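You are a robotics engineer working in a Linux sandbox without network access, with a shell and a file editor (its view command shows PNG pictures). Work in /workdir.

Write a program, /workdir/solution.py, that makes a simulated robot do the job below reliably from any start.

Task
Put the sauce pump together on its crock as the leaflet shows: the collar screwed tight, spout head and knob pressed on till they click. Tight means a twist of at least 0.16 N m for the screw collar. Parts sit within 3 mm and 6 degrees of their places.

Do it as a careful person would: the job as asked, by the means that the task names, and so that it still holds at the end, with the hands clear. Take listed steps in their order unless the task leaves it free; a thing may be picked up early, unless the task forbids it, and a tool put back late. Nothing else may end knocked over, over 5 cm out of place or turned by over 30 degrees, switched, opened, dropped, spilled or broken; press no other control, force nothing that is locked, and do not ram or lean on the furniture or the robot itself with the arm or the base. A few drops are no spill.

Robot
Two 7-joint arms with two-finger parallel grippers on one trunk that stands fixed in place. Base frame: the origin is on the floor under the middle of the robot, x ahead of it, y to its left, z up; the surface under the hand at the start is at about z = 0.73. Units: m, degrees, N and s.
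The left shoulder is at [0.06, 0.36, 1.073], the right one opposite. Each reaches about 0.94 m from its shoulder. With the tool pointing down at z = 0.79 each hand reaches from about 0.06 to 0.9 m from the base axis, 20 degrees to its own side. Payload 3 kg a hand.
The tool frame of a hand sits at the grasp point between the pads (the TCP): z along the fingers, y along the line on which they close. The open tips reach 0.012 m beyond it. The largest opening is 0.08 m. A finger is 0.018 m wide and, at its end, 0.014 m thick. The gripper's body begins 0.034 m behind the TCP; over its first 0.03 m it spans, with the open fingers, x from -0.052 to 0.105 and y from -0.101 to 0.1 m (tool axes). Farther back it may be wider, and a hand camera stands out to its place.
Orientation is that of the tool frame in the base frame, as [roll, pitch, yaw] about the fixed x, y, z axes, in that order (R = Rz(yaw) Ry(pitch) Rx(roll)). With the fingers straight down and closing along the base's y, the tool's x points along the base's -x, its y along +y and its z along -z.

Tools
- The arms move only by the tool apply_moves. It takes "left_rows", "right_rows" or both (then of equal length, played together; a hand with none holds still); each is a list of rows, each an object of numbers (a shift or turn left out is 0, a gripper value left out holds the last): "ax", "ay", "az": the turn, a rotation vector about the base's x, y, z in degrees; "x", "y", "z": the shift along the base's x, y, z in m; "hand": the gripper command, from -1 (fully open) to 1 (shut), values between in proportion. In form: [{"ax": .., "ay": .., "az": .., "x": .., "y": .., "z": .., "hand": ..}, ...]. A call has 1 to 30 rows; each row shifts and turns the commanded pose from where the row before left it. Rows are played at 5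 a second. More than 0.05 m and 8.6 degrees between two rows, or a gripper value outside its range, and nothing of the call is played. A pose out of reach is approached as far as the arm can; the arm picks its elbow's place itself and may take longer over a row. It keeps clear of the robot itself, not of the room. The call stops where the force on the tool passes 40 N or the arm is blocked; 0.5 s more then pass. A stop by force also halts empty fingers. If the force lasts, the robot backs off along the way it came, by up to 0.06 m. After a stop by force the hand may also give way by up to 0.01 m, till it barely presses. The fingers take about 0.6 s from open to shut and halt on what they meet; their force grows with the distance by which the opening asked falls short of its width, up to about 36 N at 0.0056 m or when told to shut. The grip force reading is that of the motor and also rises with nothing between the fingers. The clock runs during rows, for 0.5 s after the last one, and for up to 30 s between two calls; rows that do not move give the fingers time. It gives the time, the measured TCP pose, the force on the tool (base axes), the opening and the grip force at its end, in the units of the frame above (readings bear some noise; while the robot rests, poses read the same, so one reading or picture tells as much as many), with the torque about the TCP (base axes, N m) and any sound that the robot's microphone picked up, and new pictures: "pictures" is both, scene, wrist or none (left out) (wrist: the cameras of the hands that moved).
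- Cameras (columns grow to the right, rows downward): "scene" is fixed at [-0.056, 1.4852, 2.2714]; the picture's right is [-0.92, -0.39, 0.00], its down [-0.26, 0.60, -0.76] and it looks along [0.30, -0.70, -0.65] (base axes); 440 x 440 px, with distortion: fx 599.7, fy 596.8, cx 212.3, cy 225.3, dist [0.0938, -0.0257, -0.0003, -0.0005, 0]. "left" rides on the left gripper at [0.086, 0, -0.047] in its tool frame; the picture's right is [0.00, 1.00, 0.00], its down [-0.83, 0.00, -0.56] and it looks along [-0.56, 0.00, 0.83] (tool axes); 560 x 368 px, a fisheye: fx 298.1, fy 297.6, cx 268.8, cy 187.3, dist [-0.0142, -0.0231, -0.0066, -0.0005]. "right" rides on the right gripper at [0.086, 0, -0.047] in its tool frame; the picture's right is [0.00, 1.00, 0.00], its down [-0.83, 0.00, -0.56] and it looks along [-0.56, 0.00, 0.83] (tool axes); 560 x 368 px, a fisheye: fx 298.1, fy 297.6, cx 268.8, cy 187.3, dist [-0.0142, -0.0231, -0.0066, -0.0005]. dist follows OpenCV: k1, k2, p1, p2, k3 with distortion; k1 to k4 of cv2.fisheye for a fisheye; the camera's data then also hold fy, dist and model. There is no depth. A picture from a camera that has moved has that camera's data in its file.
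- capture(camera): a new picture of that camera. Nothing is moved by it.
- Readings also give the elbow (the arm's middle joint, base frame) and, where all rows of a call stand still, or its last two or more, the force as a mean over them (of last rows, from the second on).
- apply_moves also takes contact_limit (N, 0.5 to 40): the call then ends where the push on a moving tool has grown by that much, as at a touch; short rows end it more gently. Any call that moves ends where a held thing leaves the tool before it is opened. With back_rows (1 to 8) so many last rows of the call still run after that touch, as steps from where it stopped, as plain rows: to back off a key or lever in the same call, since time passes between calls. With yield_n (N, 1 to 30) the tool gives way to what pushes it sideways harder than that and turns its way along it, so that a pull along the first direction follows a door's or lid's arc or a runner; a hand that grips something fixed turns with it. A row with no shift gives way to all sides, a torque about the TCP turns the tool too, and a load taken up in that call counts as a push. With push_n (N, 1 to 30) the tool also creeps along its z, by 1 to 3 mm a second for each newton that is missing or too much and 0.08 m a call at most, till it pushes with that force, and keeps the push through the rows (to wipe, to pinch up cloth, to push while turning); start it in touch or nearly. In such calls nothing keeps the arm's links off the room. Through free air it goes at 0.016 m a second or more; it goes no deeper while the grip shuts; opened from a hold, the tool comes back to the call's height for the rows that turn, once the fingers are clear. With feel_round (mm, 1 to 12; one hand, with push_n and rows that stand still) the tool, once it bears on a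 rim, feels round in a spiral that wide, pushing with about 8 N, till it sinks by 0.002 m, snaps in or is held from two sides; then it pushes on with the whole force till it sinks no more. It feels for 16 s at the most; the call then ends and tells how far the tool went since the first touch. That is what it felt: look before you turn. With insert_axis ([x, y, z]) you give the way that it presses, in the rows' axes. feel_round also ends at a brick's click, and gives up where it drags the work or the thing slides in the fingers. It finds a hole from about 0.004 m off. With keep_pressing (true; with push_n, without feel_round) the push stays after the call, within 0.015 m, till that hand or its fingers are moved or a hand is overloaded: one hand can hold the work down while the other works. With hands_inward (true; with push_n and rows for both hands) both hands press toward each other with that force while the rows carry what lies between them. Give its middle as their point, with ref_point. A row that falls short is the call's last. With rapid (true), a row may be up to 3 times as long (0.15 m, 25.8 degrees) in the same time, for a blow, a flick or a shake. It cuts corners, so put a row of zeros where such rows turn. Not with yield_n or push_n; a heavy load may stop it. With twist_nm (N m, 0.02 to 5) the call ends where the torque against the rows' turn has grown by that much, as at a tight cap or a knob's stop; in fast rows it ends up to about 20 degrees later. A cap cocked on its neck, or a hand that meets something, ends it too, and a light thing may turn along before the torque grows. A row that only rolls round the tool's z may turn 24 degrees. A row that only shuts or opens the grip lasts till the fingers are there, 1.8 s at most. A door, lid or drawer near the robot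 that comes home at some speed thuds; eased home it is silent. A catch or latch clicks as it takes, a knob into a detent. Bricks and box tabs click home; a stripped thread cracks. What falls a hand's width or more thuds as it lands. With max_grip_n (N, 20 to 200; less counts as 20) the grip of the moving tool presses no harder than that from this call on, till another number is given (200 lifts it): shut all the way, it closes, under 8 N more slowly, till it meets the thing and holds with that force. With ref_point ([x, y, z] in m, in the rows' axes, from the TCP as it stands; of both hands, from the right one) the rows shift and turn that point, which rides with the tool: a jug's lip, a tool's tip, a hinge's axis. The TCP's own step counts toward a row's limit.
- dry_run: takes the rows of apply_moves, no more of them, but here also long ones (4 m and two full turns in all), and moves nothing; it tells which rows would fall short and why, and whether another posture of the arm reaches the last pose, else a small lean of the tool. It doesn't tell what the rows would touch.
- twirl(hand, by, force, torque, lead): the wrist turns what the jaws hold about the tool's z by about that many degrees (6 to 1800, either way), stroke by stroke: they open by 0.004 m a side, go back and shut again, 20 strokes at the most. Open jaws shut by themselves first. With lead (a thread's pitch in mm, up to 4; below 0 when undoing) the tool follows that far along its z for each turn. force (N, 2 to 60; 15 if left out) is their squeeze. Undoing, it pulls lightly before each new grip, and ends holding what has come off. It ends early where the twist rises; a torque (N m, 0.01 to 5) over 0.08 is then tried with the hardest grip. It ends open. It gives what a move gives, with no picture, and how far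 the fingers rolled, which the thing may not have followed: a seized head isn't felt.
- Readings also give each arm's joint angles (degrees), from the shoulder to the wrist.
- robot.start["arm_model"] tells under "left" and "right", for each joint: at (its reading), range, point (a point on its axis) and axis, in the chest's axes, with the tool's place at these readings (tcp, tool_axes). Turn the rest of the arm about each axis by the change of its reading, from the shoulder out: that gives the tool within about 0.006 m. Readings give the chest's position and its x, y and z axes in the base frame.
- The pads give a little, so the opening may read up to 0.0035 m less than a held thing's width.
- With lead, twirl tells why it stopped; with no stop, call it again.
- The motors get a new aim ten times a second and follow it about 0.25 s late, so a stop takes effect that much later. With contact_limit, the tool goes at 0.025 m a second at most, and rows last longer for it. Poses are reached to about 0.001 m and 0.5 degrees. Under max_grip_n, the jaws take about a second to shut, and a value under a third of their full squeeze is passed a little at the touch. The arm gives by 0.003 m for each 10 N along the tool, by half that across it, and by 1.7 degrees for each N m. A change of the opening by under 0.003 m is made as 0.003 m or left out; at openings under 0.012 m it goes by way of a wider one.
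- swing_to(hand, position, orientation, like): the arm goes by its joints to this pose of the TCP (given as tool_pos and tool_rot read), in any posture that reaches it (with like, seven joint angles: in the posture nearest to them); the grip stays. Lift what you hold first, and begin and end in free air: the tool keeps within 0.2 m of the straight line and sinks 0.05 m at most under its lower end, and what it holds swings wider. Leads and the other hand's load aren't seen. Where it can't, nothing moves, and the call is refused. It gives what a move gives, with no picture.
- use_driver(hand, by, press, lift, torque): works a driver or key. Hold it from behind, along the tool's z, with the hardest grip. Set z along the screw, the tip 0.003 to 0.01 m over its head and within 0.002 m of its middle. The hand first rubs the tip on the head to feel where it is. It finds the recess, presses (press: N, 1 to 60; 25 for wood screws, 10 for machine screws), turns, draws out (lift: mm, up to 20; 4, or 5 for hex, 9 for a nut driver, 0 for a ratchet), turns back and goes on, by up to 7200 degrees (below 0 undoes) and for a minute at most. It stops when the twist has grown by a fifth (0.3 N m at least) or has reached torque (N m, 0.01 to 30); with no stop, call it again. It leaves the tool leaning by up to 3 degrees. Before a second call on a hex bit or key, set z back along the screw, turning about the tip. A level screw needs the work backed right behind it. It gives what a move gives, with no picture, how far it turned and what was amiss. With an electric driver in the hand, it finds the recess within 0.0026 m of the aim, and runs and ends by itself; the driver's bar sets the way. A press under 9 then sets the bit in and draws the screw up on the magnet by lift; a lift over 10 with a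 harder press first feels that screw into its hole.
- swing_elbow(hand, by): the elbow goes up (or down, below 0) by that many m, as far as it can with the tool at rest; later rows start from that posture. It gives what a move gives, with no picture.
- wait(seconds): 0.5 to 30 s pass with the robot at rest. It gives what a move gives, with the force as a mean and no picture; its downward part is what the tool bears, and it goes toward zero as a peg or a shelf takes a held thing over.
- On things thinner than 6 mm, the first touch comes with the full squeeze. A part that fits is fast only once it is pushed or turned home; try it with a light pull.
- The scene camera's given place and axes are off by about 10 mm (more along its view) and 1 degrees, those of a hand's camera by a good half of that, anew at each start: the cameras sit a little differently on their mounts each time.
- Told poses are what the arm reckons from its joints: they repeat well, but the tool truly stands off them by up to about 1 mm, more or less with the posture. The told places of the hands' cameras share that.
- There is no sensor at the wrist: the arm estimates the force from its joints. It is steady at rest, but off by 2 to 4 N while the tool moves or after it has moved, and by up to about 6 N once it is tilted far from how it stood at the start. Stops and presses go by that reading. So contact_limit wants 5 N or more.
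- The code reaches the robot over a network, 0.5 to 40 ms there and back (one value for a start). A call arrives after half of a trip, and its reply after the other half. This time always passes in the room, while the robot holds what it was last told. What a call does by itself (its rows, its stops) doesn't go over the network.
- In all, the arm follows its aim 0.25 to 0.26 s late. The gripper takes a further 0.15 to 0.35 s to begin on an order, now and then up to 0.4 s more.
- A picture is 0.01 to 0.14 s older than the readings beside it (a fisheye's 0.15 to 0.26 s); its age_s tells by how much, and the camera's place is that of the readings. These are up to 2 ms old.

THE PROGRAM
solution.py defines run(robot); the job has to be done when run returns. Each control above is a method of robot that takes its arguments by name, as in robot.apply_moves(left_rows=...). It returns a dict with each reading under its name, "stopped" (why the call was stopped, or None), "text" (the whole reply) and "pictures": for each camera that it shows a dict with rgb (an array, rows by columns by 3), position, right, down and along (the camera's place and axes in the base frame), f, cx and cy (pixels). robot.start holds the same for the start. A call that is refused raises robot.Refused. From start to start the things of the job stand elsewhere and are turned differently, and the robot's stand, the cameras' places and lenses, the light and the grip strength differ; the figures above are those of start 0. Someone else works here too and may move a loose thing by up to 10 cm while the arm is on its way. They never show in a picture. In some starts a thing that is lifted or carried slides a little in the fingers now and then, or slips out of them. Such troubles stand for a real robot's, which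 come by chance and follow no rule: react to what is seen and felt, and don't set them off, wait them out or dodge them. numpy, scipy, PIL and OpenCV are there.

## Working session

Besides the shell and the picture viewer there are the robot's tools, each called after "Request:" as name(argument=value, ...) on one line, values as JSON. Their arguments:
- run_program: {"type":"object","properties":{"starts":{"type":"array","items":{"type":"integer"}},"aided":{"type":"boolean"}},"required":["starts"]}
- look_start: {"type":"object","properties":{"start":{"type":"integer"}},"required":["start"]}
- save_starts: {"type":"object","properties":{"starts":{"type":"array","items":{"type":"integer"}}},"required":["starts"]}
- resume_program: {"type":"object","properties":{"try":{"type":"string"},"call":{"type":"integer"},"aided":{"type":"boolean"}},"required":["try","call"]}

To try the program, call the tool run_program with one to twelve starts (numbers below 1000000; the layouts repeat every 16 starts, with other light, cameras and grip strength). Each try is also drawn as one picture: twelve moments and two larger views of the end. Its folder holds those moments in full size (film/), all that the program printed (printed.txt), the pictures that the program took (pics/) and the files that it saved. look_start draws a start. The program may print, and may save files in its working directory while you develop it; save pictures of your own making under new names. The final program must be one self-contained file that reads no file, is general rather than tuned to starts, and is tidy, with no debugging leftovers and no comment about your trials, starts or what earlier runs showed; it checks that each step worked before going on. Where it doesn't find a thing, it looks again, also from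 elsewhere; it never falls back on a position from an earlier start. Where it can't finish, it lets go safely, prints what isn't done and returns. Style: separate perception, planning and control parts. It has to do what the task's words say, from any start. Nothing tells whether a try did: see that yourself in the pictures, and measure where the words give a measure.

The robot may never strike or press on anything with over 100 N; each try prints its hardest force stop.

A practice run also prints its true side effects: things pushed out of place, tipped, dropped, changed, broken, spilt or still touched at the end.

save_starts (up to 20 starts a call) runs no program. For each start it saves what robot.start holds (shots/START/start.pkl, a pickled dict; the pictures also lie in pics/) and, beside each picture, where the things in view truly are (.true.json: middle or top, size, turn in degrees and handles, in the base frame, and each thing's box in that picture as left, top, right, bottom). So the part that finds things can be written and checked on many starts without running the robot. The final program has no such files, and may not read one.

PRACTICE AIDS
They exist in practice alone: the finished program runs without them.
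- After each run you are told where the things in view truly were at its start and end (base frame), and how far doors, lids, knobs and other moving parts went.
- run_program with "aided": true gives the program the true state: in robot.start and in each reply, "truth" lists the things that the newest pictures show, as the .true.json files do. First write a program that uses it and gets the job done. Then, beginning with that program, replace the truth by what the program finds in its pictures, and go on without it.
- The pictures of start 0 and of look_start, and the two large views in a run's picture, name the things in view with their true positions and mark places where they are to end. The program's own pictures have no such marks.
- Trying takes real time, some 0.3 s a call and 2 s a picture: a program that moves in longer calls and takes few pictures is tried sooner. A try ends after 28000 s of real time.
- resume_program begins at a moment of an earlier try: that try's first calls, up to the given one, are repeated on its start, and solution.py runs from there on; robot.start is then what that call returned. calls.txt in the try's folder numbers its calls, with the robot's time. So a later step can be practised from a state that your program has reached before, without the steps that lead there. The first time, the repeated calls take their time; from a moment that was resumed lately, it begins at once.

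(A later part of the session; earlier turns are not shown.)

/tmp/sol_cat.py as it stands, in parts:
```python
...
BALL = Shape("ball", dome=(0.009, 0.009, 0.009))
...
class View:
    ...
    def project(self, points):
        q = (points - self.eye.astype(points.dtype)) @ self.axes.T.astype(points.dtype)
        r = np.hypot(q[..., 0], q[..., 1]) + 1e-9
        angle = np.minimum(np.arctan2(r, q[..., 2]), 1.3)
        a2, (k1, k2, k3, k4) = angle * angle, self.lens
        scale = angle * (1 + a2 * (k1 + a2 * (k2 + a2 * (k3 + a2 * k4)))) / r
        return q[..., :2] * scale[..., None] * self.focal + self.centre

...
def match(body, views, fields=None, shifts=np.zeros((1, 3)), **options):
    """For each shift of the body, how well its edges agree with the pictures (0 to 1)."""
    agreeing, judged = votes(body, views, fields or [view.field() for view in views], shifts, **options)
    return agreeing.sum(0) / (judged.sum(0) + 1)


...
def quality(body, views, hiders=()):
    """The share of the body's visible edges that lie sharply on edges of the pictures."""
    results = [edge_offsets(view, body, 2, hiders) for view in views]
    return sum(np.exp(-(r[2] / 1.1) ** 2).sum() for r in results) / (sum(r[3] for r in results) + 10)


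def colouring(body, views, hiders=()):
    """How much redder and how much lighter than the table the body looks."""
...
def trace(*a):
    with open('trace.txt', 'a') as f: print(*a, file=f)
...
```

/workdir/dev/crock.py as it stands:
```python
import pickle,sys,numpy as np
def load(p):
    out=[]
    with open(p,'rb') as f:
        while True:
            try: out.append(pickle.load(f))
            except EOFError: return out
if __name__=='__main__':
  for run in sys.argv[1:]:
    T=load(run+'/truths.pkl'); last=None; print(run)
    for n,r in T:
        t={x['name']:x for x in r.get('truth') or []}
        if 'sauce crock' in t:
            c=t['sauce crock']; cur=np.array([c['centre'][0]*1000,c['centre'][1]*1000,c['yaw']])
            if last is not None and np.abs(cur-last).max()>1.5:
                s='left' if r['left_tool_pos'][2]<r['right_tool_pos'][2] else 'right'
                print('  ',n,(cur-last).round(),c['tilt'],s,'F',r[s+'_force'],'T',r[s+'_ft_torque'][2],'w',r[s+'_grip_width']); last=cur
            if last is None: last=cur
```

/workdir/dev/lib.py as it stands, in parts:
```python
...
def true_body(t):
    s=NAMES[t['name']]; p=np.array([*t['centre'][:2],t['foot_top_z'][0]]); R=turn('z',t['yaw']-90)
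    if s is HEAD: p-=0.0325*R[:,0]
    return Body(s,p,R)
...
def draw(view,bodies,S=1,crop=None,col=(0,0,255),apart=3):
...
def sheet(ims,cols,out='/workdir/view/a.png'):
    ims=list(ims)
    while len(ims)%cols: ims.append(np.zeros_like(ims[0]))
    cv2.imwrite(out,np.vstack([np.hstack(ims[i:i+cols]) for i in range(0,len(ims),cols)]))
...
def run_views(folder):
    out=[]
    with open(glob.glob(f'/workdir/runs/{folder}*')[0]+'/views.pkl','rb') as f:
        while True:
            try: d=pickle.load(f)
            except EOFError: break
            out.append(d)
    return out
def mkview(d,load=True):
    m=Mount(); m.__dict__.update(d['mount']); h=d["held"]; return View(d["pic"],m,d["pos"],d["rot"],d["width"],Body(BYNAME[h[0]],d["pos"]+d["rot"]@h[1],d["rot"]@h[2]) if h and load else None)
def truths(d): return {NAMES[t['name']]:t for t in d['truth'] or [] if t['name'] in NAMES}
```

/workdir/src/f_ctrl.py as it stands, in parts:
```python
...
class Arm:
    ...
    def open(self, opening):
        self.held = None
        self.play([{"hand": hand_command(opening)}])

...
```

Request:
run_program(starts=[112,109], aided=true)

```text
start 112: the program ran to its end; ended at 1470 s after 559 calls; force stops 0; side effects: none; picture: runs/026_start112/film.png
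truly, at the start (base frame, m): sauce crock middle [0.723, -0.07, 0.782], turned -4.0 degrees; crock lid middle [0.763, 0.221, 0.744], turned 38.0 degrees; pump barrel middle [0.66, 0.057, 0.794], turned -87.0 degrees; valve ball middle [0.863, -0.16, 0.739], turned 121.0 degrees; pump spring middle [0.53, -0.123, 0.76], turned 54.0 degrees; pump plunger middle [0.582, -0.048, 0.774], turned 165.0 degrees; screw collar middle [0.625, 0.194, 0.747], turned -126.0 degrees; spout head middle [0.555, 0.079, 0.747], turned -118.0 degrees; push knob middle [0.764, 0.104, 0.74], turned -103.0 degrees; large tier middle [0.61, -0.347, 0.743], turned -90.0 degrees; small parts board middle [0.6, -0.138, 0.742], turned -90.0 degrees; crank grip middle [0.65, 0.375, 0.752], turned -90.0 degrees; crank nut middle [0.72, 0.375, 0.741], turned -90.0 degrees; tier spacer middle [0.59, -0.478, 0.738], turned -90.0 degrees; fountain basin middle [0.78, -0.333, 0.745], turned -90.0 degrees; churn crank middle [0.6, 0.485, 0.753], turned -90.0 degrees
truly, at the end (base frame, m): sauce crock middle [0.658, -0.032, 0.782], turned -3.0 degrees; crock lid middle [0.658, -0.032, 0.842], turned 9.0 degrees; pump barrel middle [0.658, -0.033, 0.809], turned -94.0 degrees; pump spring middle [0.563, -0.146, 0.748], turned 59.0 degrees; pump plunger middle [0.582, -0.048, 0.774], turned 165.0 degrees; screw collar middle [0.625, 0.194, 0.747], turned -126.0 degrees; spout head middle [0.555, 0.079, 0.747], turned -118.0 degrees; push knob middle [0.764, 0.104, 0.74], turned -103.0 degrees; tier spacer middle [0.59, -0.478, 0.738], turned -90.0 degrees; churn crank middle [0.6, 0.485, 0.753], turned -90.0 degrees; tier spacer middle [0.59, -0.558, 0.738], turned -90.0 degrees; large tier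 middle [0.61, -0.347, 0.743], turned -90.0 degrees; crank grip middle [0.65, 0.375, 0.752], turned -90.0 degrees
Setback: the ball isn't where it was
Setback: the ball isn't where it was
Setback: the spring slipped out of the fingers
Setback: the spring is nowhere to be seen
Setback: the spring is nowhere to be seen
Setback: the spring is nowhere to be seen
Setback: the spring is nowhere to be seen
Not done: spring, plunger, collar, spout head, knob

start 109: the program ran to its end; ended at 1302 s after 683 calls; force stops 0; side effects: none; picture: runs/026_start109/film.png
truly, at the start (base frame, m): sauce crock middle [0.598, 0.127, 0.782], turned 6.0 degrees; crock lid middle [0.686, 0.276, 0.744], turned 46.0 degrees; pump barrel middle [0.698, 0.106, 0.794], turned 103.0 degrees; valve ball middle [0.61, -0.099, 0.739], turned 149.0 degrees; pump spring middle [0.613, 0.011, 0.76], turned 21.0 degrees; pump plunger middle [0.754, -0.076, 0.774], turned -152.0 degrees; screw collar middle [0.541, 0.319, 0.747], turned -1.0 degrees; spout head middle [0.73, -0.017, 0.747], turned 85.0 degrees; push knob middle [0.538, 0.238, 0.74], turned 116.0 degrees; small parts board middle [0.55, -0.038, 0.742], turned -90.0 degrees; crank grip middle [0.6, 0.475, 0.752], turned -90.0 degrees; churn crank middle [0.55, 0.585, 0.753], turned -90.0 degrees; large tier middle [0.56, -0.247, 0.743], turned -90.0 degrees; crank nut middle [0.67, 0.475, 0.741], turned -90.0 degrees; can lid middle [0.65, 0.58, 0.743], turned -90.0 degrees
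truly, at the end (base frame, m): sauce crock middle [0.524, 0.127, 0.782], turned 5.0 degrees; crock lid middle [0.524, 0.127, 0.842], turned 21.0 degrees; pump plunger middle [0.524, 0.127, 0.874], turned -158.0 degrees; screw collar middle [0.524, 0.127, 0.86], turned -127.0 degrees; spout head middle [0.527, 0.094, 0.924], turned 4.0 degrees; push knob middle [0.525, 0.127, 0.942], turned 116.0 degrees; tier spacer middle [0.54, -0.458, 0.738], turned -90.0 degrees; tier spacer middle [0.54, -0.378, 0.738], turned -90.0 degrees; crank grip middle [0.6, 0.475, 0.752], turned -90.0 degrees; churn crank middle [0.55, 0.585, 0.753], turned -90.0 degrees; can lid middle [0.65, 0.58, 0.743], turned -90.0 degrees; crank nut middle [0.67, 0.475, 0.741], turned -90.0 degrees; large tier middle [0.56, -0.247, 0.743], turned -90.0 degrees
Setback: the ball isn't where it was
Setback: the ball isn't where it was
Setback: the collar isn't where it was
Setback: the left arm was stopped: stopped in row 2 (left hand): the arm was blocked (forearm on something outside); the commanded pose is now the measured one
The pump is put together.
```

```bash
cd /workdir; for r in 112 109; do echo "=== $r"; grep -v "cands\|>> call.*driven\|every row\|held 0\|both\|pump 0\.\|survey \(crock\|lid\|barrel\|plunge\|collar\|knob\|spout\)\|TRUTH\|taken\|   to \|  aim\|yaws\|  label" runs/026_start$r/trace.txt | cut -c1-190 | head -${N:-72}; N=125; done
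```

```text
=== 112
   survey spring err [0.1 0.2 0.1]  #27
   survey ball err [0.3 0.4 0.1]  #27
hardship [1000, 1000, 1000, 1000, 1000, 1000, 1000, 1000]
room ('right', Pose(pos=array([ 0.68134887, -0.04388587,  0.82898526]), yaw=np.float64(57.55570582808603), tilt=0), array([-0.06495191,  0.0375    ,  0.        ])) -10
  grip 0.0059 [-0.1  0.1  0.7]
   MOVED sauce crock [0.723, -0.07, 0.782] -> [0.658, -0.032, 0.782] yaw -3.0 -3.0 call 34 tcps [0.3801, 0.4792, 1.0796] [0.6162, -0.0052, 0.83]
TAKE lid left -36 0 4 None
   rest 0.83 lid err [ 0.6 -0.4  0.5]  #45
   rest 0.74 lid err [ 0.5 -0.1  0.5]  #48
  grip 0.0385 [ 0.1  0.5 -0.1]
  short 0.1 [0.2 1.4 4. ] False
     at lid err [ 0.5 -0.4  0.1]  #62
     seated 0.73 dz 0.4 lid err [ 0.3 -0.9  0. ]  #67
TAKE barrel left -58 0 0 None
   rest 0.72 barrel err [ 0.2 -0.3  0.1]  #71
   rest 0.73 barrel err [ 0.2 -0.2  0.6]  #74
  grip 0.0311 [0.1 0.2 0.5]
  short 0.0 [-2.9  2.6  6.4] False
     at barrel err [ 0.1 -0.2  0. ]  #89
     seated 0.73 dz -0.1 barrel err [0.2 0.1 0. ]  #94
STRAIGHTEN left [ 23.1 -48.8 -37.7 151.3 -28.8  72.9   5.3]
  bore ball -0.017
TAKE ball right 6 -16 25 None
   rest 0.34 ball err [-3.6  0.3  0.1]  #104
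SETBACK the ball isn't where it was
   survey spring err [-0.1  0.1  0.1]  #135
   survey ball err [0.4 0.3 0. ]  #135
  bore ball -0.01
TAKE ball right 6 -16 25 None
   rest 0.35 ball err [-2.3 -3.6  0. ]  #144
SETBACK the ball isn't where it was
   survey spring err [-0.  -0.1  0. ]  #175
   survey ball err [0.3 0.3 0. ]  #175
  bore ball -0.024
TAKE ball right 6 -16 25 None
   rest 0.37 ball err [ 2.1 -3.8  0. ]  #184
   rest 0.82 ball err [0.6 0.4 0.1]  #187
  grip 0.0166 [ 0.2  0.3 -0.4]
  short 0.4 [-0.9 -1.4 -1.9] False
     at ball err [-0.   0.3 -0.3]  TILT 1 #201
   >> call 202 t=429.3 heard: thud
STRAIGHTEN right [-143.4   58.   133.   149.9  -39.1   80.4   14.6]
  bore ball 0.042
  bore spring 0.006
TAKE spring right 58 0 0 None
   rest 0.60 spring err [ 0.3 -0.4 -0. ]  #214
   rest 0.57 spring err [-1.  -1.7 -0.1]  #217
  grip 0.0244 [ 0.4 -0.3 -0.2]
   >> call 224 t=465.7 stopped in row 4 (right hand): the held thing left the tool; the commanded pose is now the measured one
SLIP [ 0.52916885 -0.12271152  0.88452254] 0.0 0.0244
SETBACK the spring slipped out of the fingers
STRAIGHTEN left [ 21.3 -48.1 -36.4 151.7 -28.   72.    4.1]
SETBACK the spring is nowhere to be seen
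STRAIGHTEN right [ 23.8 -49.  -38.4 151.3 -29.5  73.    5.6]
STRAIGHTEN left [ 22.2 -47.1 -36.9 150.9 -27.5  72.4   4.4]
SETBACK the spring is nowhere to be seen
STRAIGHTEN right [ 22.4 -47.6 -37.2 151.  -27.9  72.3   4.4]
SETBACK the spring is nowhere to be seen
STRAIGHTEN left [ 29.7 -52.9 -42.6 150.7 -33.7  75.9   9.8]
SETBACK the spring is nowhere to be seen
=== 109
   survey spring err [ 0.2 -0.  -0.1]  #27
   survey ball err [-0.3  0.   0. ]  #27
hardship [1000, 1000, 1000, 1000, 1000, 1000, 1000, 1000]
room ('right', Pose(pos=array([0.5490016 , 0.13798578, 0.82895657]), yaw=np.float64(76.1168198208218), tilt=0), array([-7.50000000e-02,  9.18485099e-18,  0.00000000e+00])) -10
  grip 0.0067 [ 0.1  0.2 -0.4]
   MOVED sauce crock [0.597, 0.128, 0.782] -> [0.522, 0.128, 0.782] yaw 6.0 7.0 call 34 tcps [0.3807, 0.4782, 1.0799] [0.474, 0.14, 0.8287]
TAKE lid left -39 0 4 None
   rest 0.79 lid err [-0.5 -0.7 -0.1]  #45
   rest 0.74 lid err [ 0.2 -0.8 -0. ]  #48
  grip 0.0396 [ 0.4 -0.1 -0.3]
  short 0.6 [-0.3  0.2 -3.2] True
     at lid err [ 0.1 -0.7  0.6]  #62
     seated 0.71 dz 0.0 lid err [ 0.1 -0.4  0. ]  #67
TAKE barrel left -53 0 0 None
   rest 0.75 barrel err [-1.3 -0.6  0.1]  #71
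   rest 0.66 barrel err [-0.2 -0.7 -0.6]  #74
  grip 0.031 [ 0.2 -0.4  0.2]
  short -0.0 [-0.4  0.7 -0.3] True
     at barrel err [ 0.7 -1.  -0. ]  #89
     seated 0.71 dz -0.3 barrel err [ 0.2 -0.   0. ]  #94
  bore ball -0.037
TAKE ball right 119 0 5 None
   rest 0.29 ball err [-4.1 -2.6  0. ]  #103
SETBACK the ball isn't where it was
   survey spring err [ 0.1 -0.2 -0.2]  #134
   survey ball err [-0.1  0.2  0. ]  #134
  bore ball 0.015
TAKE ball right 116 0 7 None
   rest 0.28 ball err [-0.4 -4.1  0. ]  #144
SETBACK the ball isn't where it was
   survey spring err [-0.1 -0.2 -0.1]  #175
   survey ball err [-0.3  0.6  0. ]  #175
STRAIGHTEN right [ 25.8 -50.2 -39.8 151.2 -31.   73.9   6.8]
  bore ball 0.026
TAKE ball right 119 0 5 None
   rest 0.37 ball err [-0.4  1.1  0. ]  #186
   rest 0.59 ball err [-0.   1.6 -0.1]  #189
  grip 0.0162 [ 0.7 -0.3 -0.6]
  short 0.1 [-0.1 -1.3 -0.7] False
     at ball err [0.2 1.1 0.7]  TILT 2 #203
   >> call 204 t=435.0 heard: thud
  bore ball 0.196
  bore spring 0.019
TAKE spring left -90 0 1 None
   rest 0.53 spring err [-0.1 -0.2 -0.2]  #215
   rest 0.52 spring err [ 0.3  0.9 -0.6]  #218
  grip 0.0242 [-0.1  0.1  0.3]
  short -0.0 [-0.4  1.4 -0.9] False
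     at spring err [-0.4 -0.9  0.7]  #233
  bore spring 0.103
TAKE plunger right 53 0 4 None
   rest 0.72 plunge err [ 0.  -0.3  0.2]  #245
   rest 0.66 plunge err [0.2 0.7 0. ]  #248
  grip 0.0113 [ 0.2 -0.5  0.5]
  short 0.4 [ 0.3 -2.3  4.4] False
     at plunge err [ 0.4 -0.   0.4]  #263
     seated 0.55 dz 0.3 plunge err [0.2 0.7 0. ]  #271
TAKE collar left -36 0 4 None
   rest 0.75 collar err [-0.6 -0.6 -0. ]  #278
   MOVED screw collar [0.541, 0.319, 0.747] -> [0.504, 0.351, 0.748] yaw -1.0 3.0 call 280 tcps [0.5408, 0.3187, 0.8019] [0.3799, -0.4804, 1.0805]
   MOVED screw collar [0.504, 0.351, 0.748] -> [0.489, 0.364, 0.747] yaw 3.0 3.0 call 281 tcps [0.5407, 0.3186, 0.802] [0.3799, -0.4804, 1.0804]
   rest 0.08 collar err [ 42.4 -48.1   0. ]  #281
SETBACK the collar isn't where it was
TAKE collar left 68 0 2 None
   rest 0.80 collar err [-0.3 -0.8 -0. ]  #316
   rest 0.73 collar err [-0.6 -0.9 -0. ]  #319
  grip 0.0498 [ 0.3 -0.1 -0.8]
  short 0.4 [-2.1  1.9 -0.4] True
     at collar err [-0.1 -0.9  0.4]  #334
     seated 0.73 dz -0.4 collar err [-0.2 -0.5  0. ]  #339
     collar 0.73 reckoned 9.0 seen 8.5 collar err [-0.6 -1.1  0. ]  #341
  stroke 1044 240.0 False 0.8833 
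     collar 0.70 reckoned 7.0 seen 6.2 collar err [-0.7 -0.8  0. ]  #357
  stroke 804 240.0 False 0.8832 
     collar 0.70 reckoned 5.0 seen 4.1 collar err [ 0.1 -1.1  0. ]  #372
  stroke 564 240.0 False 0.8834 
     collar 0.70 reckoned 3.0 seen 2.1 collar err [ 0.4 -0.7  0. ]  #387
  stroke 324 240.0 False 0.8833 
     collar 0.71 reckoned 1.0 seen 0.5 collar err [-0.  -1.3  0. ]  #402
  stroke 84 115.5 True 0.8837 17 28 13 14 32 32 37 43 42
     collar 0.70 reckoned 0.0 seen -0.2 collar err [-0.  -0.3  0. ]  #424
STRAIGHTEN left [-141.5   60.2  131.8  149.7  -40.6   81.8   16. ]
TAKE spout head left -19 0 2 None
   rest 0.72 spout  err [-0.1 -1.3  0.2] spin 0.2 #437
   rest 0.63 spout  err [-0.5 -0.9  0.1] spin 0.2 #440
  grip 0.033 [-0.6 -0.  -0.2]
  short 0.6 [0.3 0.4 0. ] True
     at spout  err [-0.7 -0.9  0.6] spin 0.4 #454
     seated 0.65 dz 4.4 spout  err [-0.4 -2.4 -5. ] spin -1.2 TILT 1 #459
     twist -7.1 spout  err [-0.7 -1.5 -5. ] spin 6.1 TILT 1 #466
ADJUST spout head left Pose(pos=array([0.52346258, 0.1248574 , 0.923     ]), yaw=np.float64(-57.90143689122977), tilt=0) -7.11038504712937
  grip 0.0334 [ 0.1 -0.2  0. ]
   >> call 481 t=927.4 heard: snap
  snap ['heard: snap'] 0.009 0.0052 0.009 [-0.4  1.2 -0.4] [-0.9  1.8  7.4]
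     twist 7.1 spout  err [-0.9 -1.9 -0. ] spin 0.4 #493
ADJUST spout head left Pose(pos=array([0.52378631, 0.12553434, 0.923     ]), yaw=np.float64(-69.81873126675399), tilt=0) 7.053599580702837
  grip 0.0332 [ 0.4 -0.3 -0.2]
     twist 0.5 spout  err [-0.1 -1.7 -0. ] spin -0.0 #510
TEST twist by 20
ADJUST spout head left Pose(pos=array([0.5236612 , 0.12568632, 0.923     ]), yaw=np.float64(-63.80999767756543), tilt=0) 20.0
  grip 0.0332 [ 0.1 -0.6 -0.1]
     twist -19.3 spout  err [ 0.1 -0.9  1. ] spin -0.2 TILT 1 #527
ADJUST spout head left Pose(pos=array([0.52386666, 0.12581988, 0.923     ]), yaw=np.float64(-57.786631823483916), tilt=0) -19.311695951600598
  grip 0.0331 [-0.8  0.1  0.1]
     twist -0.1 spout  err [-0.5 -1.7  1. ] spin -0.4 TILT 1 #544
TAKE knob left -139 -5 13 None
   rest 0.81 knob err [-0.3 -1.3  0. ]  #548
   rest 0.75 knob err [ 0.2 -1.6  0. ]  #551
   >> call 553 t=1064.6 the left forearm leant on something, up to 32 N
   >> call 553 t=1064.6 hardest press of base, trunk or arm so far: 31 N
   >> call 554 t=1066.4 the left forearm leant on something, up to 47 N
   >> call 554 t=1066.4 hardest press of base, trunk or arm so far: 46 N
   >> call 554 t=1066.4 stops so far: 1
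   >> call 554 t=1066.4 stopped in row 2 (left hand): the arm was blocked (forearm on something outside); the commanded pose is now the measured one
SETBACK the left arm was stopped: stopped in row 2 (left hand): the arm was blocked (forearm on something outside); the commanded pose is now the measured one
   >> call 557 t=1067.4 hardest press of base, trunk or arm so far: 46 N
   >> call 557 t=1067.4 stops so far: 1
   >> call 558 t=1068.5 hardest press of base, trunk or arm so far: 46 N
   >> call 558 t=1068.5 stops so far: 1
   >> call 559 t=1070.2 hardest press of base, trunk or arm so far: 46 N
   >> call 559 t=1070.2 stops so far: 1
   >> call 560 t=1074.5 hardest press of base, trunk or arm so far: 46 N
   >> call 560 t=1074.5 stops so far: 1
   >> call 561 t=1076.8 hardest press of base, trunk or arm so far: 46 N
   >> call 561 t=1076.8 stops so far: 1
```

```bash
cd /workdir; grep -v "cands\|>> call.*driven\|every row\|held 0\|both\|pump 0\.\|survey\|TRUTH\|taken\|   to \|  aim\|yaws\|  label\|so far" runs/026_start109/trace.txt | cut -c1-170 | sed -n '/SETBACK the left arm/,$p'; cd dev; python - <<'EOF'
from crock import *
for n,r in load('../runs/026_start109/truths.pkl'):
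    if 551<=n<=554: print(n,r['left_tool_pos'],r['left_tool_rot'],r['left_joint angles'],r['left_elbow'])
EOF
ls ../runs/026_start109/pics | grep -i "55[5-6]"; cat > t48.py <<'EOF'
from lib import *
ims=[]
for run,calls in (('026_start112',(104,144,184,187)),('026_start109',(103,144,186,189))):
    for d in run_views(run):
        if d['call'] in calls:
            v=mkview(d); b=true_body(truths(d)[BALL]); c=v.project(b.middle); cr=(int(c[0])-30,int(c[1])-30,int(c[0])+30,int(c[1])+30)
            ims+=[draw(v,[],3,cr),draw(v,[b],3,cr)]; print(d['call'],c.round(),round(np.linalg.norm(v.eye-b.middle),3),round(match(b,[v])[0],2),round(quality(b,[v]),2),colouring(b,[v]).round(2),round(v.faint,2))
sheet(ims,8)
EOF
rm -f ../view/a.png; python t48.py
```

```text
SETBACK the left arm was stopped: stopped in row 2 (left hand): the arm was blocked (forearm on something outside); the commanded pose is now the measured one
TAKE knob left -57 -5 13 None
   rest 0.83 knob err [-0.3 -1.1  0. ]  #589
   rest 0.81 knob err [ 0.  -1.2  0.1]  #592
  grip 0.0388 [-0.  -0.1 -0.1]
  short 0.6 [0.2 0.4 0.4] True
     at knob err [-0.5 -0.2  0.6]  #606
     seated 0.76 dz 1.1 knob err [ 0.5 -1.5 -1. ]  TILT 1 #611
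     twist 1.9 spout  err [ 0.5 -0.2 -0. ] spin 0.1 TILT 1 #618
ADJUST knob left Pose(pos=array([0.52479684, 0.12713042, 0.947     ]), yaw=np.float64(-123.61149680279347), tilt=0) 1.896899252697608
  grip 0.039 [ 0.1  0.1 -0.2]
   >> call 634 t=1211.2 heard: snap
  snap ['heard: snap'] 0.01 0.0016 0.005 [ 0.   1.1 -0.7] [-1.8  2.5 16.4]
     twist 0.3 spout  err [ 0.4 -0.6 -0. ] spin -0.3 TILT 1 #646
TEST twist by 20
ADJUST knob left Pose(pos=array([0.52422952, 0.1260878 , 0.947     ]), yaw=np.float64(-57.74225062882849), tilt=0) 20.0
  grip 0.0388 [0.2 0.5 0.5]
     twist -19.3 spout  err [ 0.3 -1.  -0. ] spin -0.2 TILT 1 #663
ADJUST knob left Pose(pos=array([0.52443514, 0.1264301 , 0.947     ]), yaw=np.float64(-57.69836264045058), tilt=0) -19.346230731582978
  grip 0.0384 [ 0.3 -0.3  0.2]
     twist 0.1 spout  err [-0.4 -0.7 -0. ] spin 0.4 TILT 1 #680
STRAIGHTEN left [ 21.4 -47.4 -36.7 151.2 -27.2  72.    3.5]
551 [0.5376, 0.2376, 0.7883] [-179.7, 5.1, 42.0] [35.4, 25.5, -19.0, 134.2, 27.8, 27.3, -145.5] [0.2439, 0.2621, 1.325]
552 [0.5383, 0.2368, 0.7688] [179.9, 5.0, 41.4] [33.4, 28.4, -16.4, 133.3, 30.1, 24.7, -147.9] [0.256, 0.258, 1.313]
553 [0.5414, 0.2361, 0.7544] [179.3, 4.7, 41.4] [33.2, 31.1, -15.7, 131.9, 33.4, 23.2, -150.4] [0.2659, 0.252, 1.3021]
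554 [0.5354, 0.241, 0.7609] [179.5, 4.9, 41.7] [33.2, 29.3, -16.2, 133.7, 32.7, 23.3, -150.1] [0.2601, 0.257, 1.3101]
556_left.json
556_left.png
104 [265.  72.] 0.231 0.32 0.24 [0.01 0.05] 0.17
144 [266.  72.] 0.232 0.23 0.27 [0.01 0.07] 0.18
184 [265.  73.] 0.232 0.19 0.17 [0.01 0.08] 0.17
187 [271. 197.] 0.128 0.77 0.39 [ 0.11 -0.43] 0.17
103 [272. 139.] 0.244 0.26 0.34 [0.03 0.02] 0.2
144 [272. 139.] 0.244 0.23 0.26 [0.02 0.05] 0.2
186 [271. 139.] 0.242 0.31 0.29 [0.02 0.08] 0.2
189 [275. 224.] 0.128 0.34 0.28 [ 0.04 -0.1 ] 0.18
```

View /workdir/view/a.png

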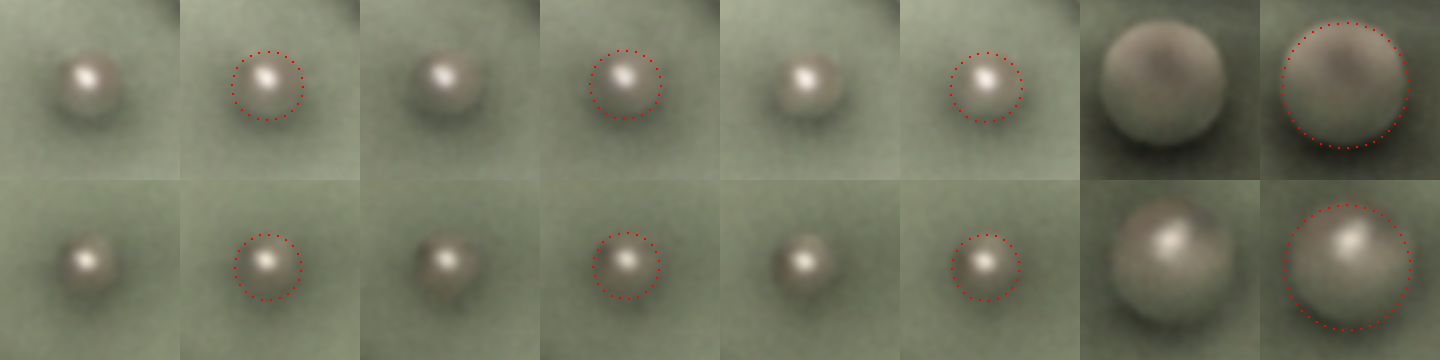

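```bash
cd /workdir; python - <<'EOF'
import glob,re,collections,numpy as np
S=collections.defaultdict(list); C=collections.defaultdict(list); P=collections.defaultdict(list)
for f in sorted(glob.glob('runs/02[1-6]*/trace.txt')):
    k=0
    for l in open(f):
        if l.startswith('TAKE'): k=0
        m=re.match(r'\s+rest (\S+) (\S+)\s+err \[(.*?)\]',l)
        if m:
            e=np.hypot(*[float(x) for x in m[3].split()[:2]])
            if e<8: S[m[2],k].append((float(m[1]),e))
            k+=1
        m=re.match(r'cands (.*) False \[(.*)\]',l)
        if m and '021' not in f and '022' not in f:
            v=[float(x) for x in m[2].split(',')]+[0]; C[m[1]].append((v[0],v[1]))
        m=re.match(r'\s+(pump|seated) (\S+) (?:dz \S+ )?(\S+)\s+err',l)
        if m: P[m[1],m[3]].append(float(m[2]))
for k in sorted(S): a=np.array(S[k]); print(k,len(a),'low',np.sort(a[:,0])[:5],'maxerr',np.sort(a[:,1])[-3:].round(1))
for k in C: a=np.array(C[k]); print(k,len(a),np.sort(a[:,0])[:6],'second',np.sort(a[:,1])[-3:])
for k in sorted(P): print(k,len(P[k]),np.sort(P[k])[:4])
EOF
rm -f view/a.png; python - <<'EOF'
import cv2,glob,numpy as np
fs=sorted(glob.glob('/workdir/runs/026_start109/pics/*scene.png')); print(fs[-1]); a=cv2.imread(fs[-1]); b=cv2.imread('/workdir/runs/026_start109/pics/556_left.png')
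fs=sorted(glob.glob('/workdir/runs/026_start112/pics/*scene.png')); c=cv2.imread(fs[-1])
cv2.imwrite('/workdir/view/a.png',np.hstack([cv2.resize(a,(660,660),interpolation=2),cv2.resize(c,(660,660),interpolation=2)]))
EOF
```

```text
('ball', 0) 24 low [0.28 0.29 0.34 0.35 0.37] maxerr [4.5 4.9 5.1]
('ball', 1) 20 low [0.46 0.51 0.56 0.57 0.57] maxerr [1.6 1.7 3.7]
('barrel', 0) 23 low [0.61 0.64 0.68 0.68 0.69] maxerr [1.5 1.5 2. ]
('barrel', 1) 23 low [0.63 0.65 0.66 0.66 0.67] maxerr [1.8 1.9 2. ]
('collar', 0) 22 low [0.72 0.74 0.75 0.75 0.75] maxerr [1.2 1.4 1.5]
('collar', 1) 20 low [0.7  0.71 0.72 0.72 0.73] maxerr [1.3 1.4 1.6]
('knob', 0) 21 low [0.78 0.79 0.79 0.8  0.81] maxerr [1.5 1.8 1.8]
('knob', 1) 21 low [0.75 0.8  0.81 0.81 0.81] maxerr [1.2 1.4 1.6]
('lid', 0) 24 low [0.77 0.79 0.79 0.8  0.8 ] maxerr [1.4 1.5 1.8]
('lid', 1) 22 low [0.69 0.7  0.71 0.71 0.72] maxerr [1.4 1.5 1.7]
('plunge', 0) 20 low [0.61 0.62 0.63 0.66 0.68] maxerr [1.3 1.3 1.4]
('plunge', 1) 20 low [0.52 0.64 0.66 0.67 0.67] maxerr [0.9 1.  1.4]
('spout', 0) 22 low [0.63 0.68 0.69 0.69 0.69] maxerr [1.4 1.5 1.7]
('spout', 1) 21 low [0.52 0.54 0.58 0.62 0.63] maxerr [1.7 2.1 2.3]
('spring', 0) 21 low [0.41 0.51 0.53 0.53 0.54] maxerr [1.3 1.5 2.3]
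('spring', 1) 21 low [0.51 0.52 0.52 0.56 0.57] maxerr [1.5 2.  2.6]
collar 44 [0.78 0.78 0.78 0.78 0.78 0.79] second [0.18 0.2  0.32]
knob 46 [0.75 0.76 0.76 0.76 0.77 0.77] second [0.34 0.34 0.34]
barrel 22 [0.18 0.19 0.2  0.2  0.61 0.62] second [0.2  0.21 0.21]
lid 18 [0.73 0.74 0.75 0.75 0.75 0.76] second [0.27 0.28 0.29]
spout head 45 [0.64 0.64 0.64 0.64 0.64 0.65] second [0.3 0.3 0.3]
plunger 41 [0.24 0.57 0.58 0.58 0.59 0.59] second [0.28 0.31 0.32]
spring 40 [0.16 0.17 0.18 0.19 0.2  0.2 ] second [0.26 0.27 0.27]
ball 27 [0.54 0.55 0.56 0.57 0.6  0.6 ] second [0.32 0.33 0.34]
('pump', 'barrel') 200 [0.49 0.55 0.57 0.59]
('pump', 'collar') 194 [0.65 0.67 0.67 0.68]
('pump', 'crock') 48 [0.57 0.59 0.59 0.6 ]
('pump', 'knob') 47 [0.68 0.68 0.68 0.68]
('pump', 'lid') 42 [0.69 0.72 0.73 0.73]
('pump', 'plunge') 38 [0.65 0.65 0.66 0.67]
('pump', 'spout') 100 [0.56 0.58 0.62 0.62]
('seated', 'barrel') 21 [0.68 0.68 0.69 0.69]
('seated', 'collar') 19 [0.66 0.7  0.7  0.71]
('seated', 'knob') 19 [0.76 0.78 0.79 0.79]
('seated', 'lid') 22 [0.54 0.57 0.59 0.6 ]
('seated', 'plunge') 19 [0.53 0.54 0.55 0.56]
('seated', 'spout') 19 [0.61 0.61 0.63 0.64]
/workdir/runs/026_start109/pics/604_scene.png
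```

View /workdir/view/a.png

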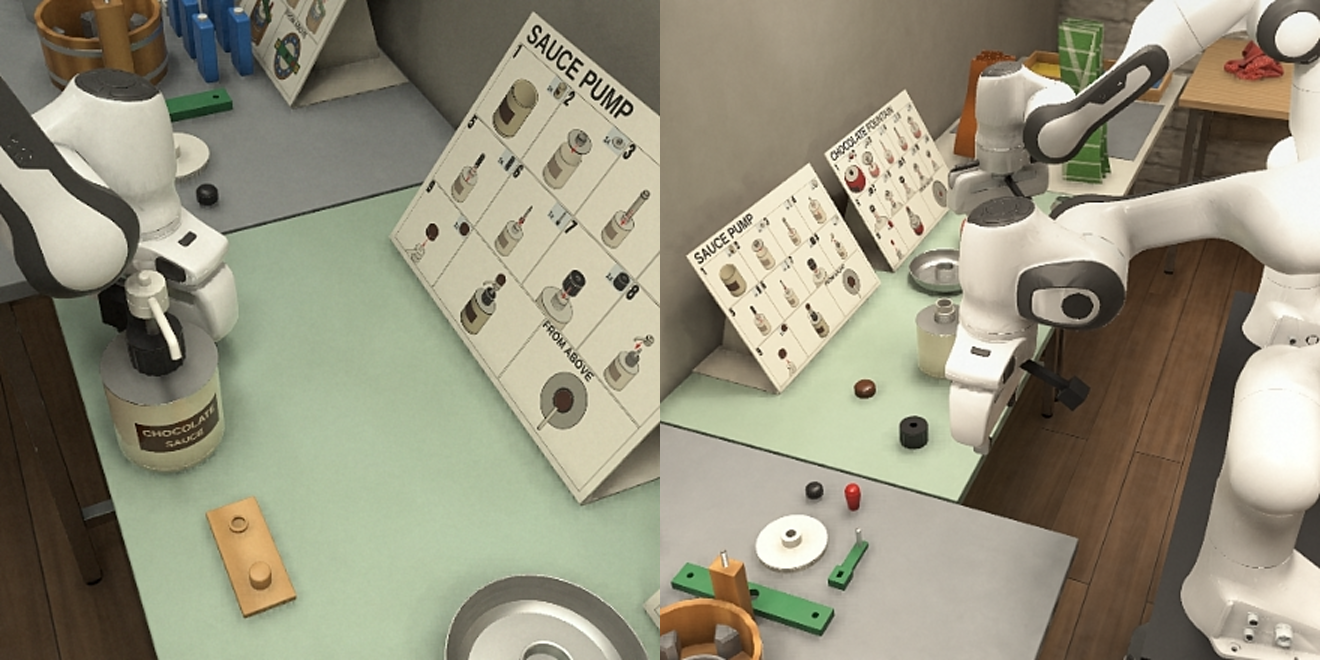

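```bash
cd /workdir; wc -l src/*.py; cat build.sh; ls dev runs | head -120
```

```text
    38 src/a_head.py
   215 src/b_shapes.py
   280 src/c_perc.py
   339 src/d_find.py
   433 src/e_plan.py
   625 src/f_ctrl.py
    57 src/y_dev.py
    19 src/z_test.py
  2006 total
#!/bin/bash
# usage: build.sh dev|final
cd /workdir
if [ "$1" = final ]; then cat src/[a-x]_*.py | grep -v '# DEV$' > solution.py; else cat src/[a-y]_*.py > solution.py; fi
python -m py_compile solution.py && wc -l solution.py
dev:
base.py
brief.sh
cal.py
cam.py
chk.py
crock.py
crock2.py
dims.py
e1.py
e10.py
e11.py
e12.py
e13.py
e2.py
e3.py
e4.py
e5.py
e6.py
e7.py
e8.py
e9.py
ed.py
handov.py
joints.py
lay.py
lib.py
meas.py
mont.py
q.py
sheet.py
strokes.py
sv.py
synth.py
t1.py
t10.py
t11.py
t12.py
t13.py
t14.py
t15.py
t16.py
t17.py
t18.py
t19.py
t2.py
t20.py
t21.py
t22.py
t23.py
t24.py
t25.py
t26.py
t27.py
t28.py
t29.py
t3.py
t30.py
t31.py
t32.py
t33.py
t34.py
t35.py
t36.py
t37.py
t38.py
t39.py
t4.py
t40.py
t41.py
t42.py
t43.py
t44.py
t45.py
t46.py
t47.py
t48.py
t5.py
t6.py
t7.py
t8.py
t9.py
table.py

runs:
002_start0
003_start0
004_start13
005_start13
006_start13
007_start13
008_start13
009_start13
010_start13
011_start13
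012_start13
013_start13
014_start0
014_start1
014_start2
015_start10
015_start11
015_start12
015_start14
015_start15
015_start3
015_start4
015_start5
015_start6
015_start7
015_start8
015_start9
016_start24
016_start28
017_start24
017_start28
018_start0
018_start1
018_start6
019_start6
```

```bash
cd /workdir; cat src/a_head.py src/b_shapes.py
```

```text
"""Puts the sauce pump together on its crock.

The file has four parts: the shapes of the pump's parts, perception (finding and measuring them in
the wrist pictures), planning (grasps that are in reach and clear of other things) and control
(arm motions and the assembly steps). Units are metres, degrees and newtons, in the base frame.
"""
import contextlib
import copy
import itertools
from dataclasses import dataclass, field, replace
from functools import cached_property
from operator import itemgetter

import cv2
import numpy as np
from scipy import ndimage
from scipy.spatial.transform import Rotation

TABLE = 0.73
UP = np.array([0.0, 0.0, 1.0])


def turn(axis, degrees):
    return Rotation.from_euler(axis, degrees, degrees=True).as_matrix()


def unit(v):
    return v / (np.linalg.norm(v, axis=-1, keepdims=True) + 1e-12)


def heading(v):
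    return float(np.degrees(np.arctan2(v[1], v[0])))


def wrap(degrees):
    return (degrees + 180.0) % 360.0 - 180.0


# ======================================================================================
# Shapes of the parts, each in its own frame: z along its axis, from its underside
# ======================================================================================

@dataclass(frozen=True)
class Shape:
    """A body of revolution, with an optional dome or spout (along x)."""
    name: str
    tubes: tuple = ()       # (inner radius, outer radius, bottom, top)
    dome: tuple = None      # ellipsoid: (radius, height of the middle, half height)
    spout: tuple = ()       # pipes: (radius, start, end)
    tint: tuple = (-0.08, 0.14)     # range of how much redder than the table it looks
    shade: float = 0.0      # how much lighter than the table it looks from afar, as a logarithm
    play: float = 0.001     # how far off the middle of the part below it can sit in the pump
    fallen: tuple = None    # on its side: (lean from upright, height of its underside's middle)
    marks: tuple = None     # (points, tangents) of edges that stand in for the outline

    @property
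    def hull(self):
        """Cylinders (radius, bottom, top) that together enclose the body of revolution."""
        pieces = [tube[1:] for tube in self.tubes]
        if self.dome:
            radius, middle, half = self.dome
            pieces.append((radius, middle - half, middle + half))
        return pieces

    @property
    def radius(self):
        return max(piece[0] for piece in self.hull)

    @property
    def height(self):
        return max(piece[2] for piece in self.hull)

    def hides(self, eye, points, skin=0.0004):
        """Tells for each point whether the tubes lie between it and the eye."""
        ray = eye - points
        a = ray[:, 0] ** 2 + ray[:, 1] ** 2 + 1e-12
        b = points[:, 0] * ray[:, 0] + points[:, 1] * ray[:, 1]
        c = points[:, 0] ** 2 + points[:, 1] ** 2
        rise = np.where(np.abs(ray[:, 2]) < 1e-9, 1e-9, ray[:, 2])
        hidden = np.zeros(len(points), bool)
        for inner, outer, bottom, top in self.tubes:
            t0, t1 = (bottom + skin - points[:, 2]) / rise, (top - skin - points[:, 2]) / rise
            square = b * b - a * (c - (outer - skin) ** 2)
            root = np.sqrt(np.maximum(square, 0.0))
            enter = np.maximum(np.maximum(np.minimum(t0, t1), (-b - root) / a), 0.0)
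            leave = np.minimum(np.minimum(np.maximum(t0, t1), (-b + root) / a), 1.0)
            widest = np.maximum(c + enter * (2 * b + a * enter), c + leave * (2 * b + a * leave))
            hidden |= (square > 0) & (leave > enter) & ((inner == 0) | (widest > (inner + skin) ** 2))
        return hidden

    def outline(self, eye, step, round_only=False):
        """Points and tangents of the edges seen from the eye, about a step apart."""
        if self.marks:
            self.__dict__['_ids'] = np.zeros(len(self.marks[0]), int)  # DEV
            return self.marks
        curves = []
        for inner, outer, bottom, top in self.tubes:
            rims = [(outer, bottom), (outer, top)] + [(inner, bottom), (inner, top)] * (inner > 0)
            curves += [_circle(z * UP, np.diag([r, r, 0.0])[:2], step) for r, z in rims if self._is_rim(r, z)]
            curves += _flanks(bottom * UP, top * UP, outer, eye, step)
        if self.dome:
            curves.append(_dome_edge(*self.dome, eye, step))
        for radius, start, end in () if round_only else self.spout:
            curves += _flanks(np.array(start), np.array(end), radius, eye, step)
        self.__dict__['_ids'] = np.concatenate([np.full(len(c[0]), i) for i, c in enumerate(curves)])  # DEV
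        points, tangents = (np.concatenate(column) for column in zip(*curves))
        seen = ~self.hides(eye, points)
        self.__dict__['_ids'] = self._ids[seen]  # DEV
        return points[seen], tangents[seen]

    def _is_rim(self, r, z, near=0.0003):
        """Tells whether the profile has an outward corner at this radius and height."""
        if self.dome and abs(z - self.dome[1]) < near:
            return False
        corners = itertools.product((r - near, r + near), (z - near, z + near))
        return sum(any(a < x < b and c < y < d for a, b, c, d in self.tubes) for x, y in corners) == 1


def _circle(centre, axes, step):
    count = int(np.clip(2 * np.pi * np.linalg.norm(axes[0]) / step, 8, 120))
    angle = np.linspace(0, 2 * np.pi, count, endpoint=False)
    cos, sin = np.cos(angle)[:, None], np.sin(angle)[:, None]
    return centre + cos * axes[0] + sin * axes[1], unit(cos * axes[1] - sin * axes[0])


def ring(middle, radius, normal):
    first = unit(np.cross(normal, [0.6, 0.64, 0.48]))
    return _circle(middle, radius * np.array([first, np.cross(normal, first)]), 0.004)[0]


def _flanks(start, end, radius, eye, step):
    """The two straight silhouette lines of a cylinder."""
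    along = unit(end - start)
    across = eye - start - along * np.dot(eye - start, along)
    distance = max(np.linalg.norm(across), 1e-6)
    seen_length = np.linalg.norm(end - start) * distance / np.linalg.norm(eye - (start + end) / 2)
    count = int(round(seen_length / step)) if distance > 1.2 * radius else 0
    cos = min(radius / distance, 1.0)
    spine = start + (end - start) * ((np.arange(count) + 0.5) / max(count, 1))[:, None]
    front, side = across / distance, np.cross(along, across / distance)
    return [(spine + radius * (cos * front + sign * np.sqrt(1 - cos ** 2) * side), np.tile(along, (count, 1)))
            for sign in (-1, 1)]


def _dome_edge(radius, middle, half, eye, step):
    scale = np.array([radius, radius, half])
    sight = (eye - middle * UP) / scale
    distance = np.linalg.norm(sight)
    first = unit(np.cross(sight, UP + 1e-4))
    axes = np.array([first, np.cross(sight / distance, first)]) * np.sqrt(1 - distance ** -2) * scale
    return _circle(middle * UP + sight / distance ** 2 * scale, axes, step)


CROCK = Shape("crock", tubes=((0.047, 0.053, 0.008, 0.105), (0.0, 0.053, 0.0045, 0.008)), tint=(0.08, 0.35))
LID = Shape("lid", tubes=((0.017, 0.0538, 0.0082, 0.0092), (0.017, 0.020, 0.0092, 0.0275),
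                          (0.043, 0.0455, 0.0, 0.0082)), shade=-0.5, play=0.0017)
BARREL = Shape("barrel", tubes=((0.0136, 0.016, 0.001, 0.1118), (0.0136, 0.0195, 0.1118, 0.113),
                                (0.0136, 0.016, 0.113, 0.127)), tint=(-0.04, 0.20), shade=-0.25, fallen=(88.2, 0.016))
BALL = Shape("ball", dome=(0.009, 0.009, 0.009))
SPRING = Shape("spring", tubes=((0.0108, 0.0125, 0.0, 0.060),), shade=-0.15, fallen=(90.0, 0.0125))
PLUNGER = Shape("plunger", tubes=((0.0, 0.0125, 0.0015, 0.015), (0.0, 0.006, 0.015, 0.076),
                                  (0.0, 0.0044, 0.076, 0.088)), shade=-0.3, play=0.0014, fallen=(96.5, 0.0145))
COLLAR = Shape("collar", tubes=((0.0063, 0.0247, 0.0013, 0.0348),), shade=-1.2, play=0.0007)
HEAD = Shape("spout head", tubes=((0.0, 0.017, 0.0, 0.026), (0.0, 0.0045, 0.026, 0.034)), shade=0.2,
             spout=((0.004, (0.019, 0.0, 0.0192), (0.072, 0.0, 0.0192)), (0.004, (0.0725, 0.0, 0.0175), (0.078, 0.0, 0.0085))))
KNOB = Shape("knob", tubes=((0.0, 0.0195, 0.0, 0.014),), dome=(0.0195, 0.014, 0.006), tint=(0.15, 0.80), shade=-0.6)
SHAPES = (COLLAR, KNOB, BARREL, LID, HEAD, PLUNGER, SPRING, BALL)    # the most distinct first


@dataclass(eq=False)
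class Body:
    """A part at a pose."""
    shape: Shape
    pos: np.ndarray
    rot: np.ndarray = field(default_factory=lambda: np.eye(3))

    @property
    def axis(self):
        return self.rot[:, 2]

    @property
    def lean(self):
        return float(np.degrees(np.arccos(np.clip(self.axis[2], -1.0, 1.0))))

    @property
    def lies(self):
        return self.lean > 60

    @property
    def middle(self):
        return self.at(self.shape.height / 2)

    @property
    def top(self):
        return max(max(start[2], end[2]) + radius * np.hypot(*unit(end - start)[:2])
                   for start, end, radius in self.cylinders())

    @property
    def heading(self):
        """Where the spout points, or the top end of a part that lies."""
        return heading(self.axis if self.lies else self.rot[:, 0])

    def at(self, height):
        return self.pos + height * self.axis

    def local(self, points):
        return (points - self.pos) @ self.rot

    def outline(self, eye, step, round_only=False):
        points, tangents = self.shape.outline(self.local(eye), step, round_only)
        return self.pos + points @ self.rot.T, tangents @ self.rot.T

    def hides(self, eye, points):
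        return self.shape.hides(self.local(eye), self.local(points))

    def shifted(self, shift):
        return Body(self.shape, self.pos + shift, self.rot)

    def spun(self, degrees):
        return self.turned(turn("z", degrees), self.middle)

    def turned(self, rotation, pivot):
        return Body(self.shape, pivot + rotation @ (self.pos - pivot), rotation @ self.rot)

    def cylinders(self):
        """Cylinders (start, end, radius) that together enclose the body."""
        return ([(self.at(bottom), self.at(top), radius) for radius, bottom, top in self.shape.hull]
                + [(self.pos + self.rot @ start, self.pos + self.rot @ end, radius) for radius, start, end in self.shape.spout])

    def contains(self, points, margin):
        inside = np.zeros(points.shape[:-1], bool)
        for start, end, radius in self.cylinders():
            length, offsets = np.linalg.norm(end - start), points - (start + end) / 2
            along = offsets @ (end - start) / length
            inside |= (np.abs(along) < length / 2 + margin) & ((offsets ** 2).sum(-1) - along ** 2 < (radius + margin) ** 2)
        return inside

    def beads(self):
        """Discs (middle, radius, normal) strung along the axis and the spout, to stand in for the volume."""
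        return [(middle, radius, unit(end - start)) for start, end, radius in self.cylinders()
                for middle in np.linspace(start, end, 2 + int(np.linalg.norm(end - start) / 0.004))]

    def surface(self):
        """Points on the body's outside, a few millimetres apart."""
        return np.concatenate([ring(*bead) for bead in self.beads()])


def on_table(shape, place, degrees=0.0, lying=False):
    """A part that stands or lies with its middle over a place."""
    lean, lift = shape.fallen if lying else (0.0, 0.0)
    body = Body(shape, (TABLE + lift) * UP, turn("ZY", [degrees, lean]))
    return body.shifted((place - body.middle) * [1, 1, 0])
```

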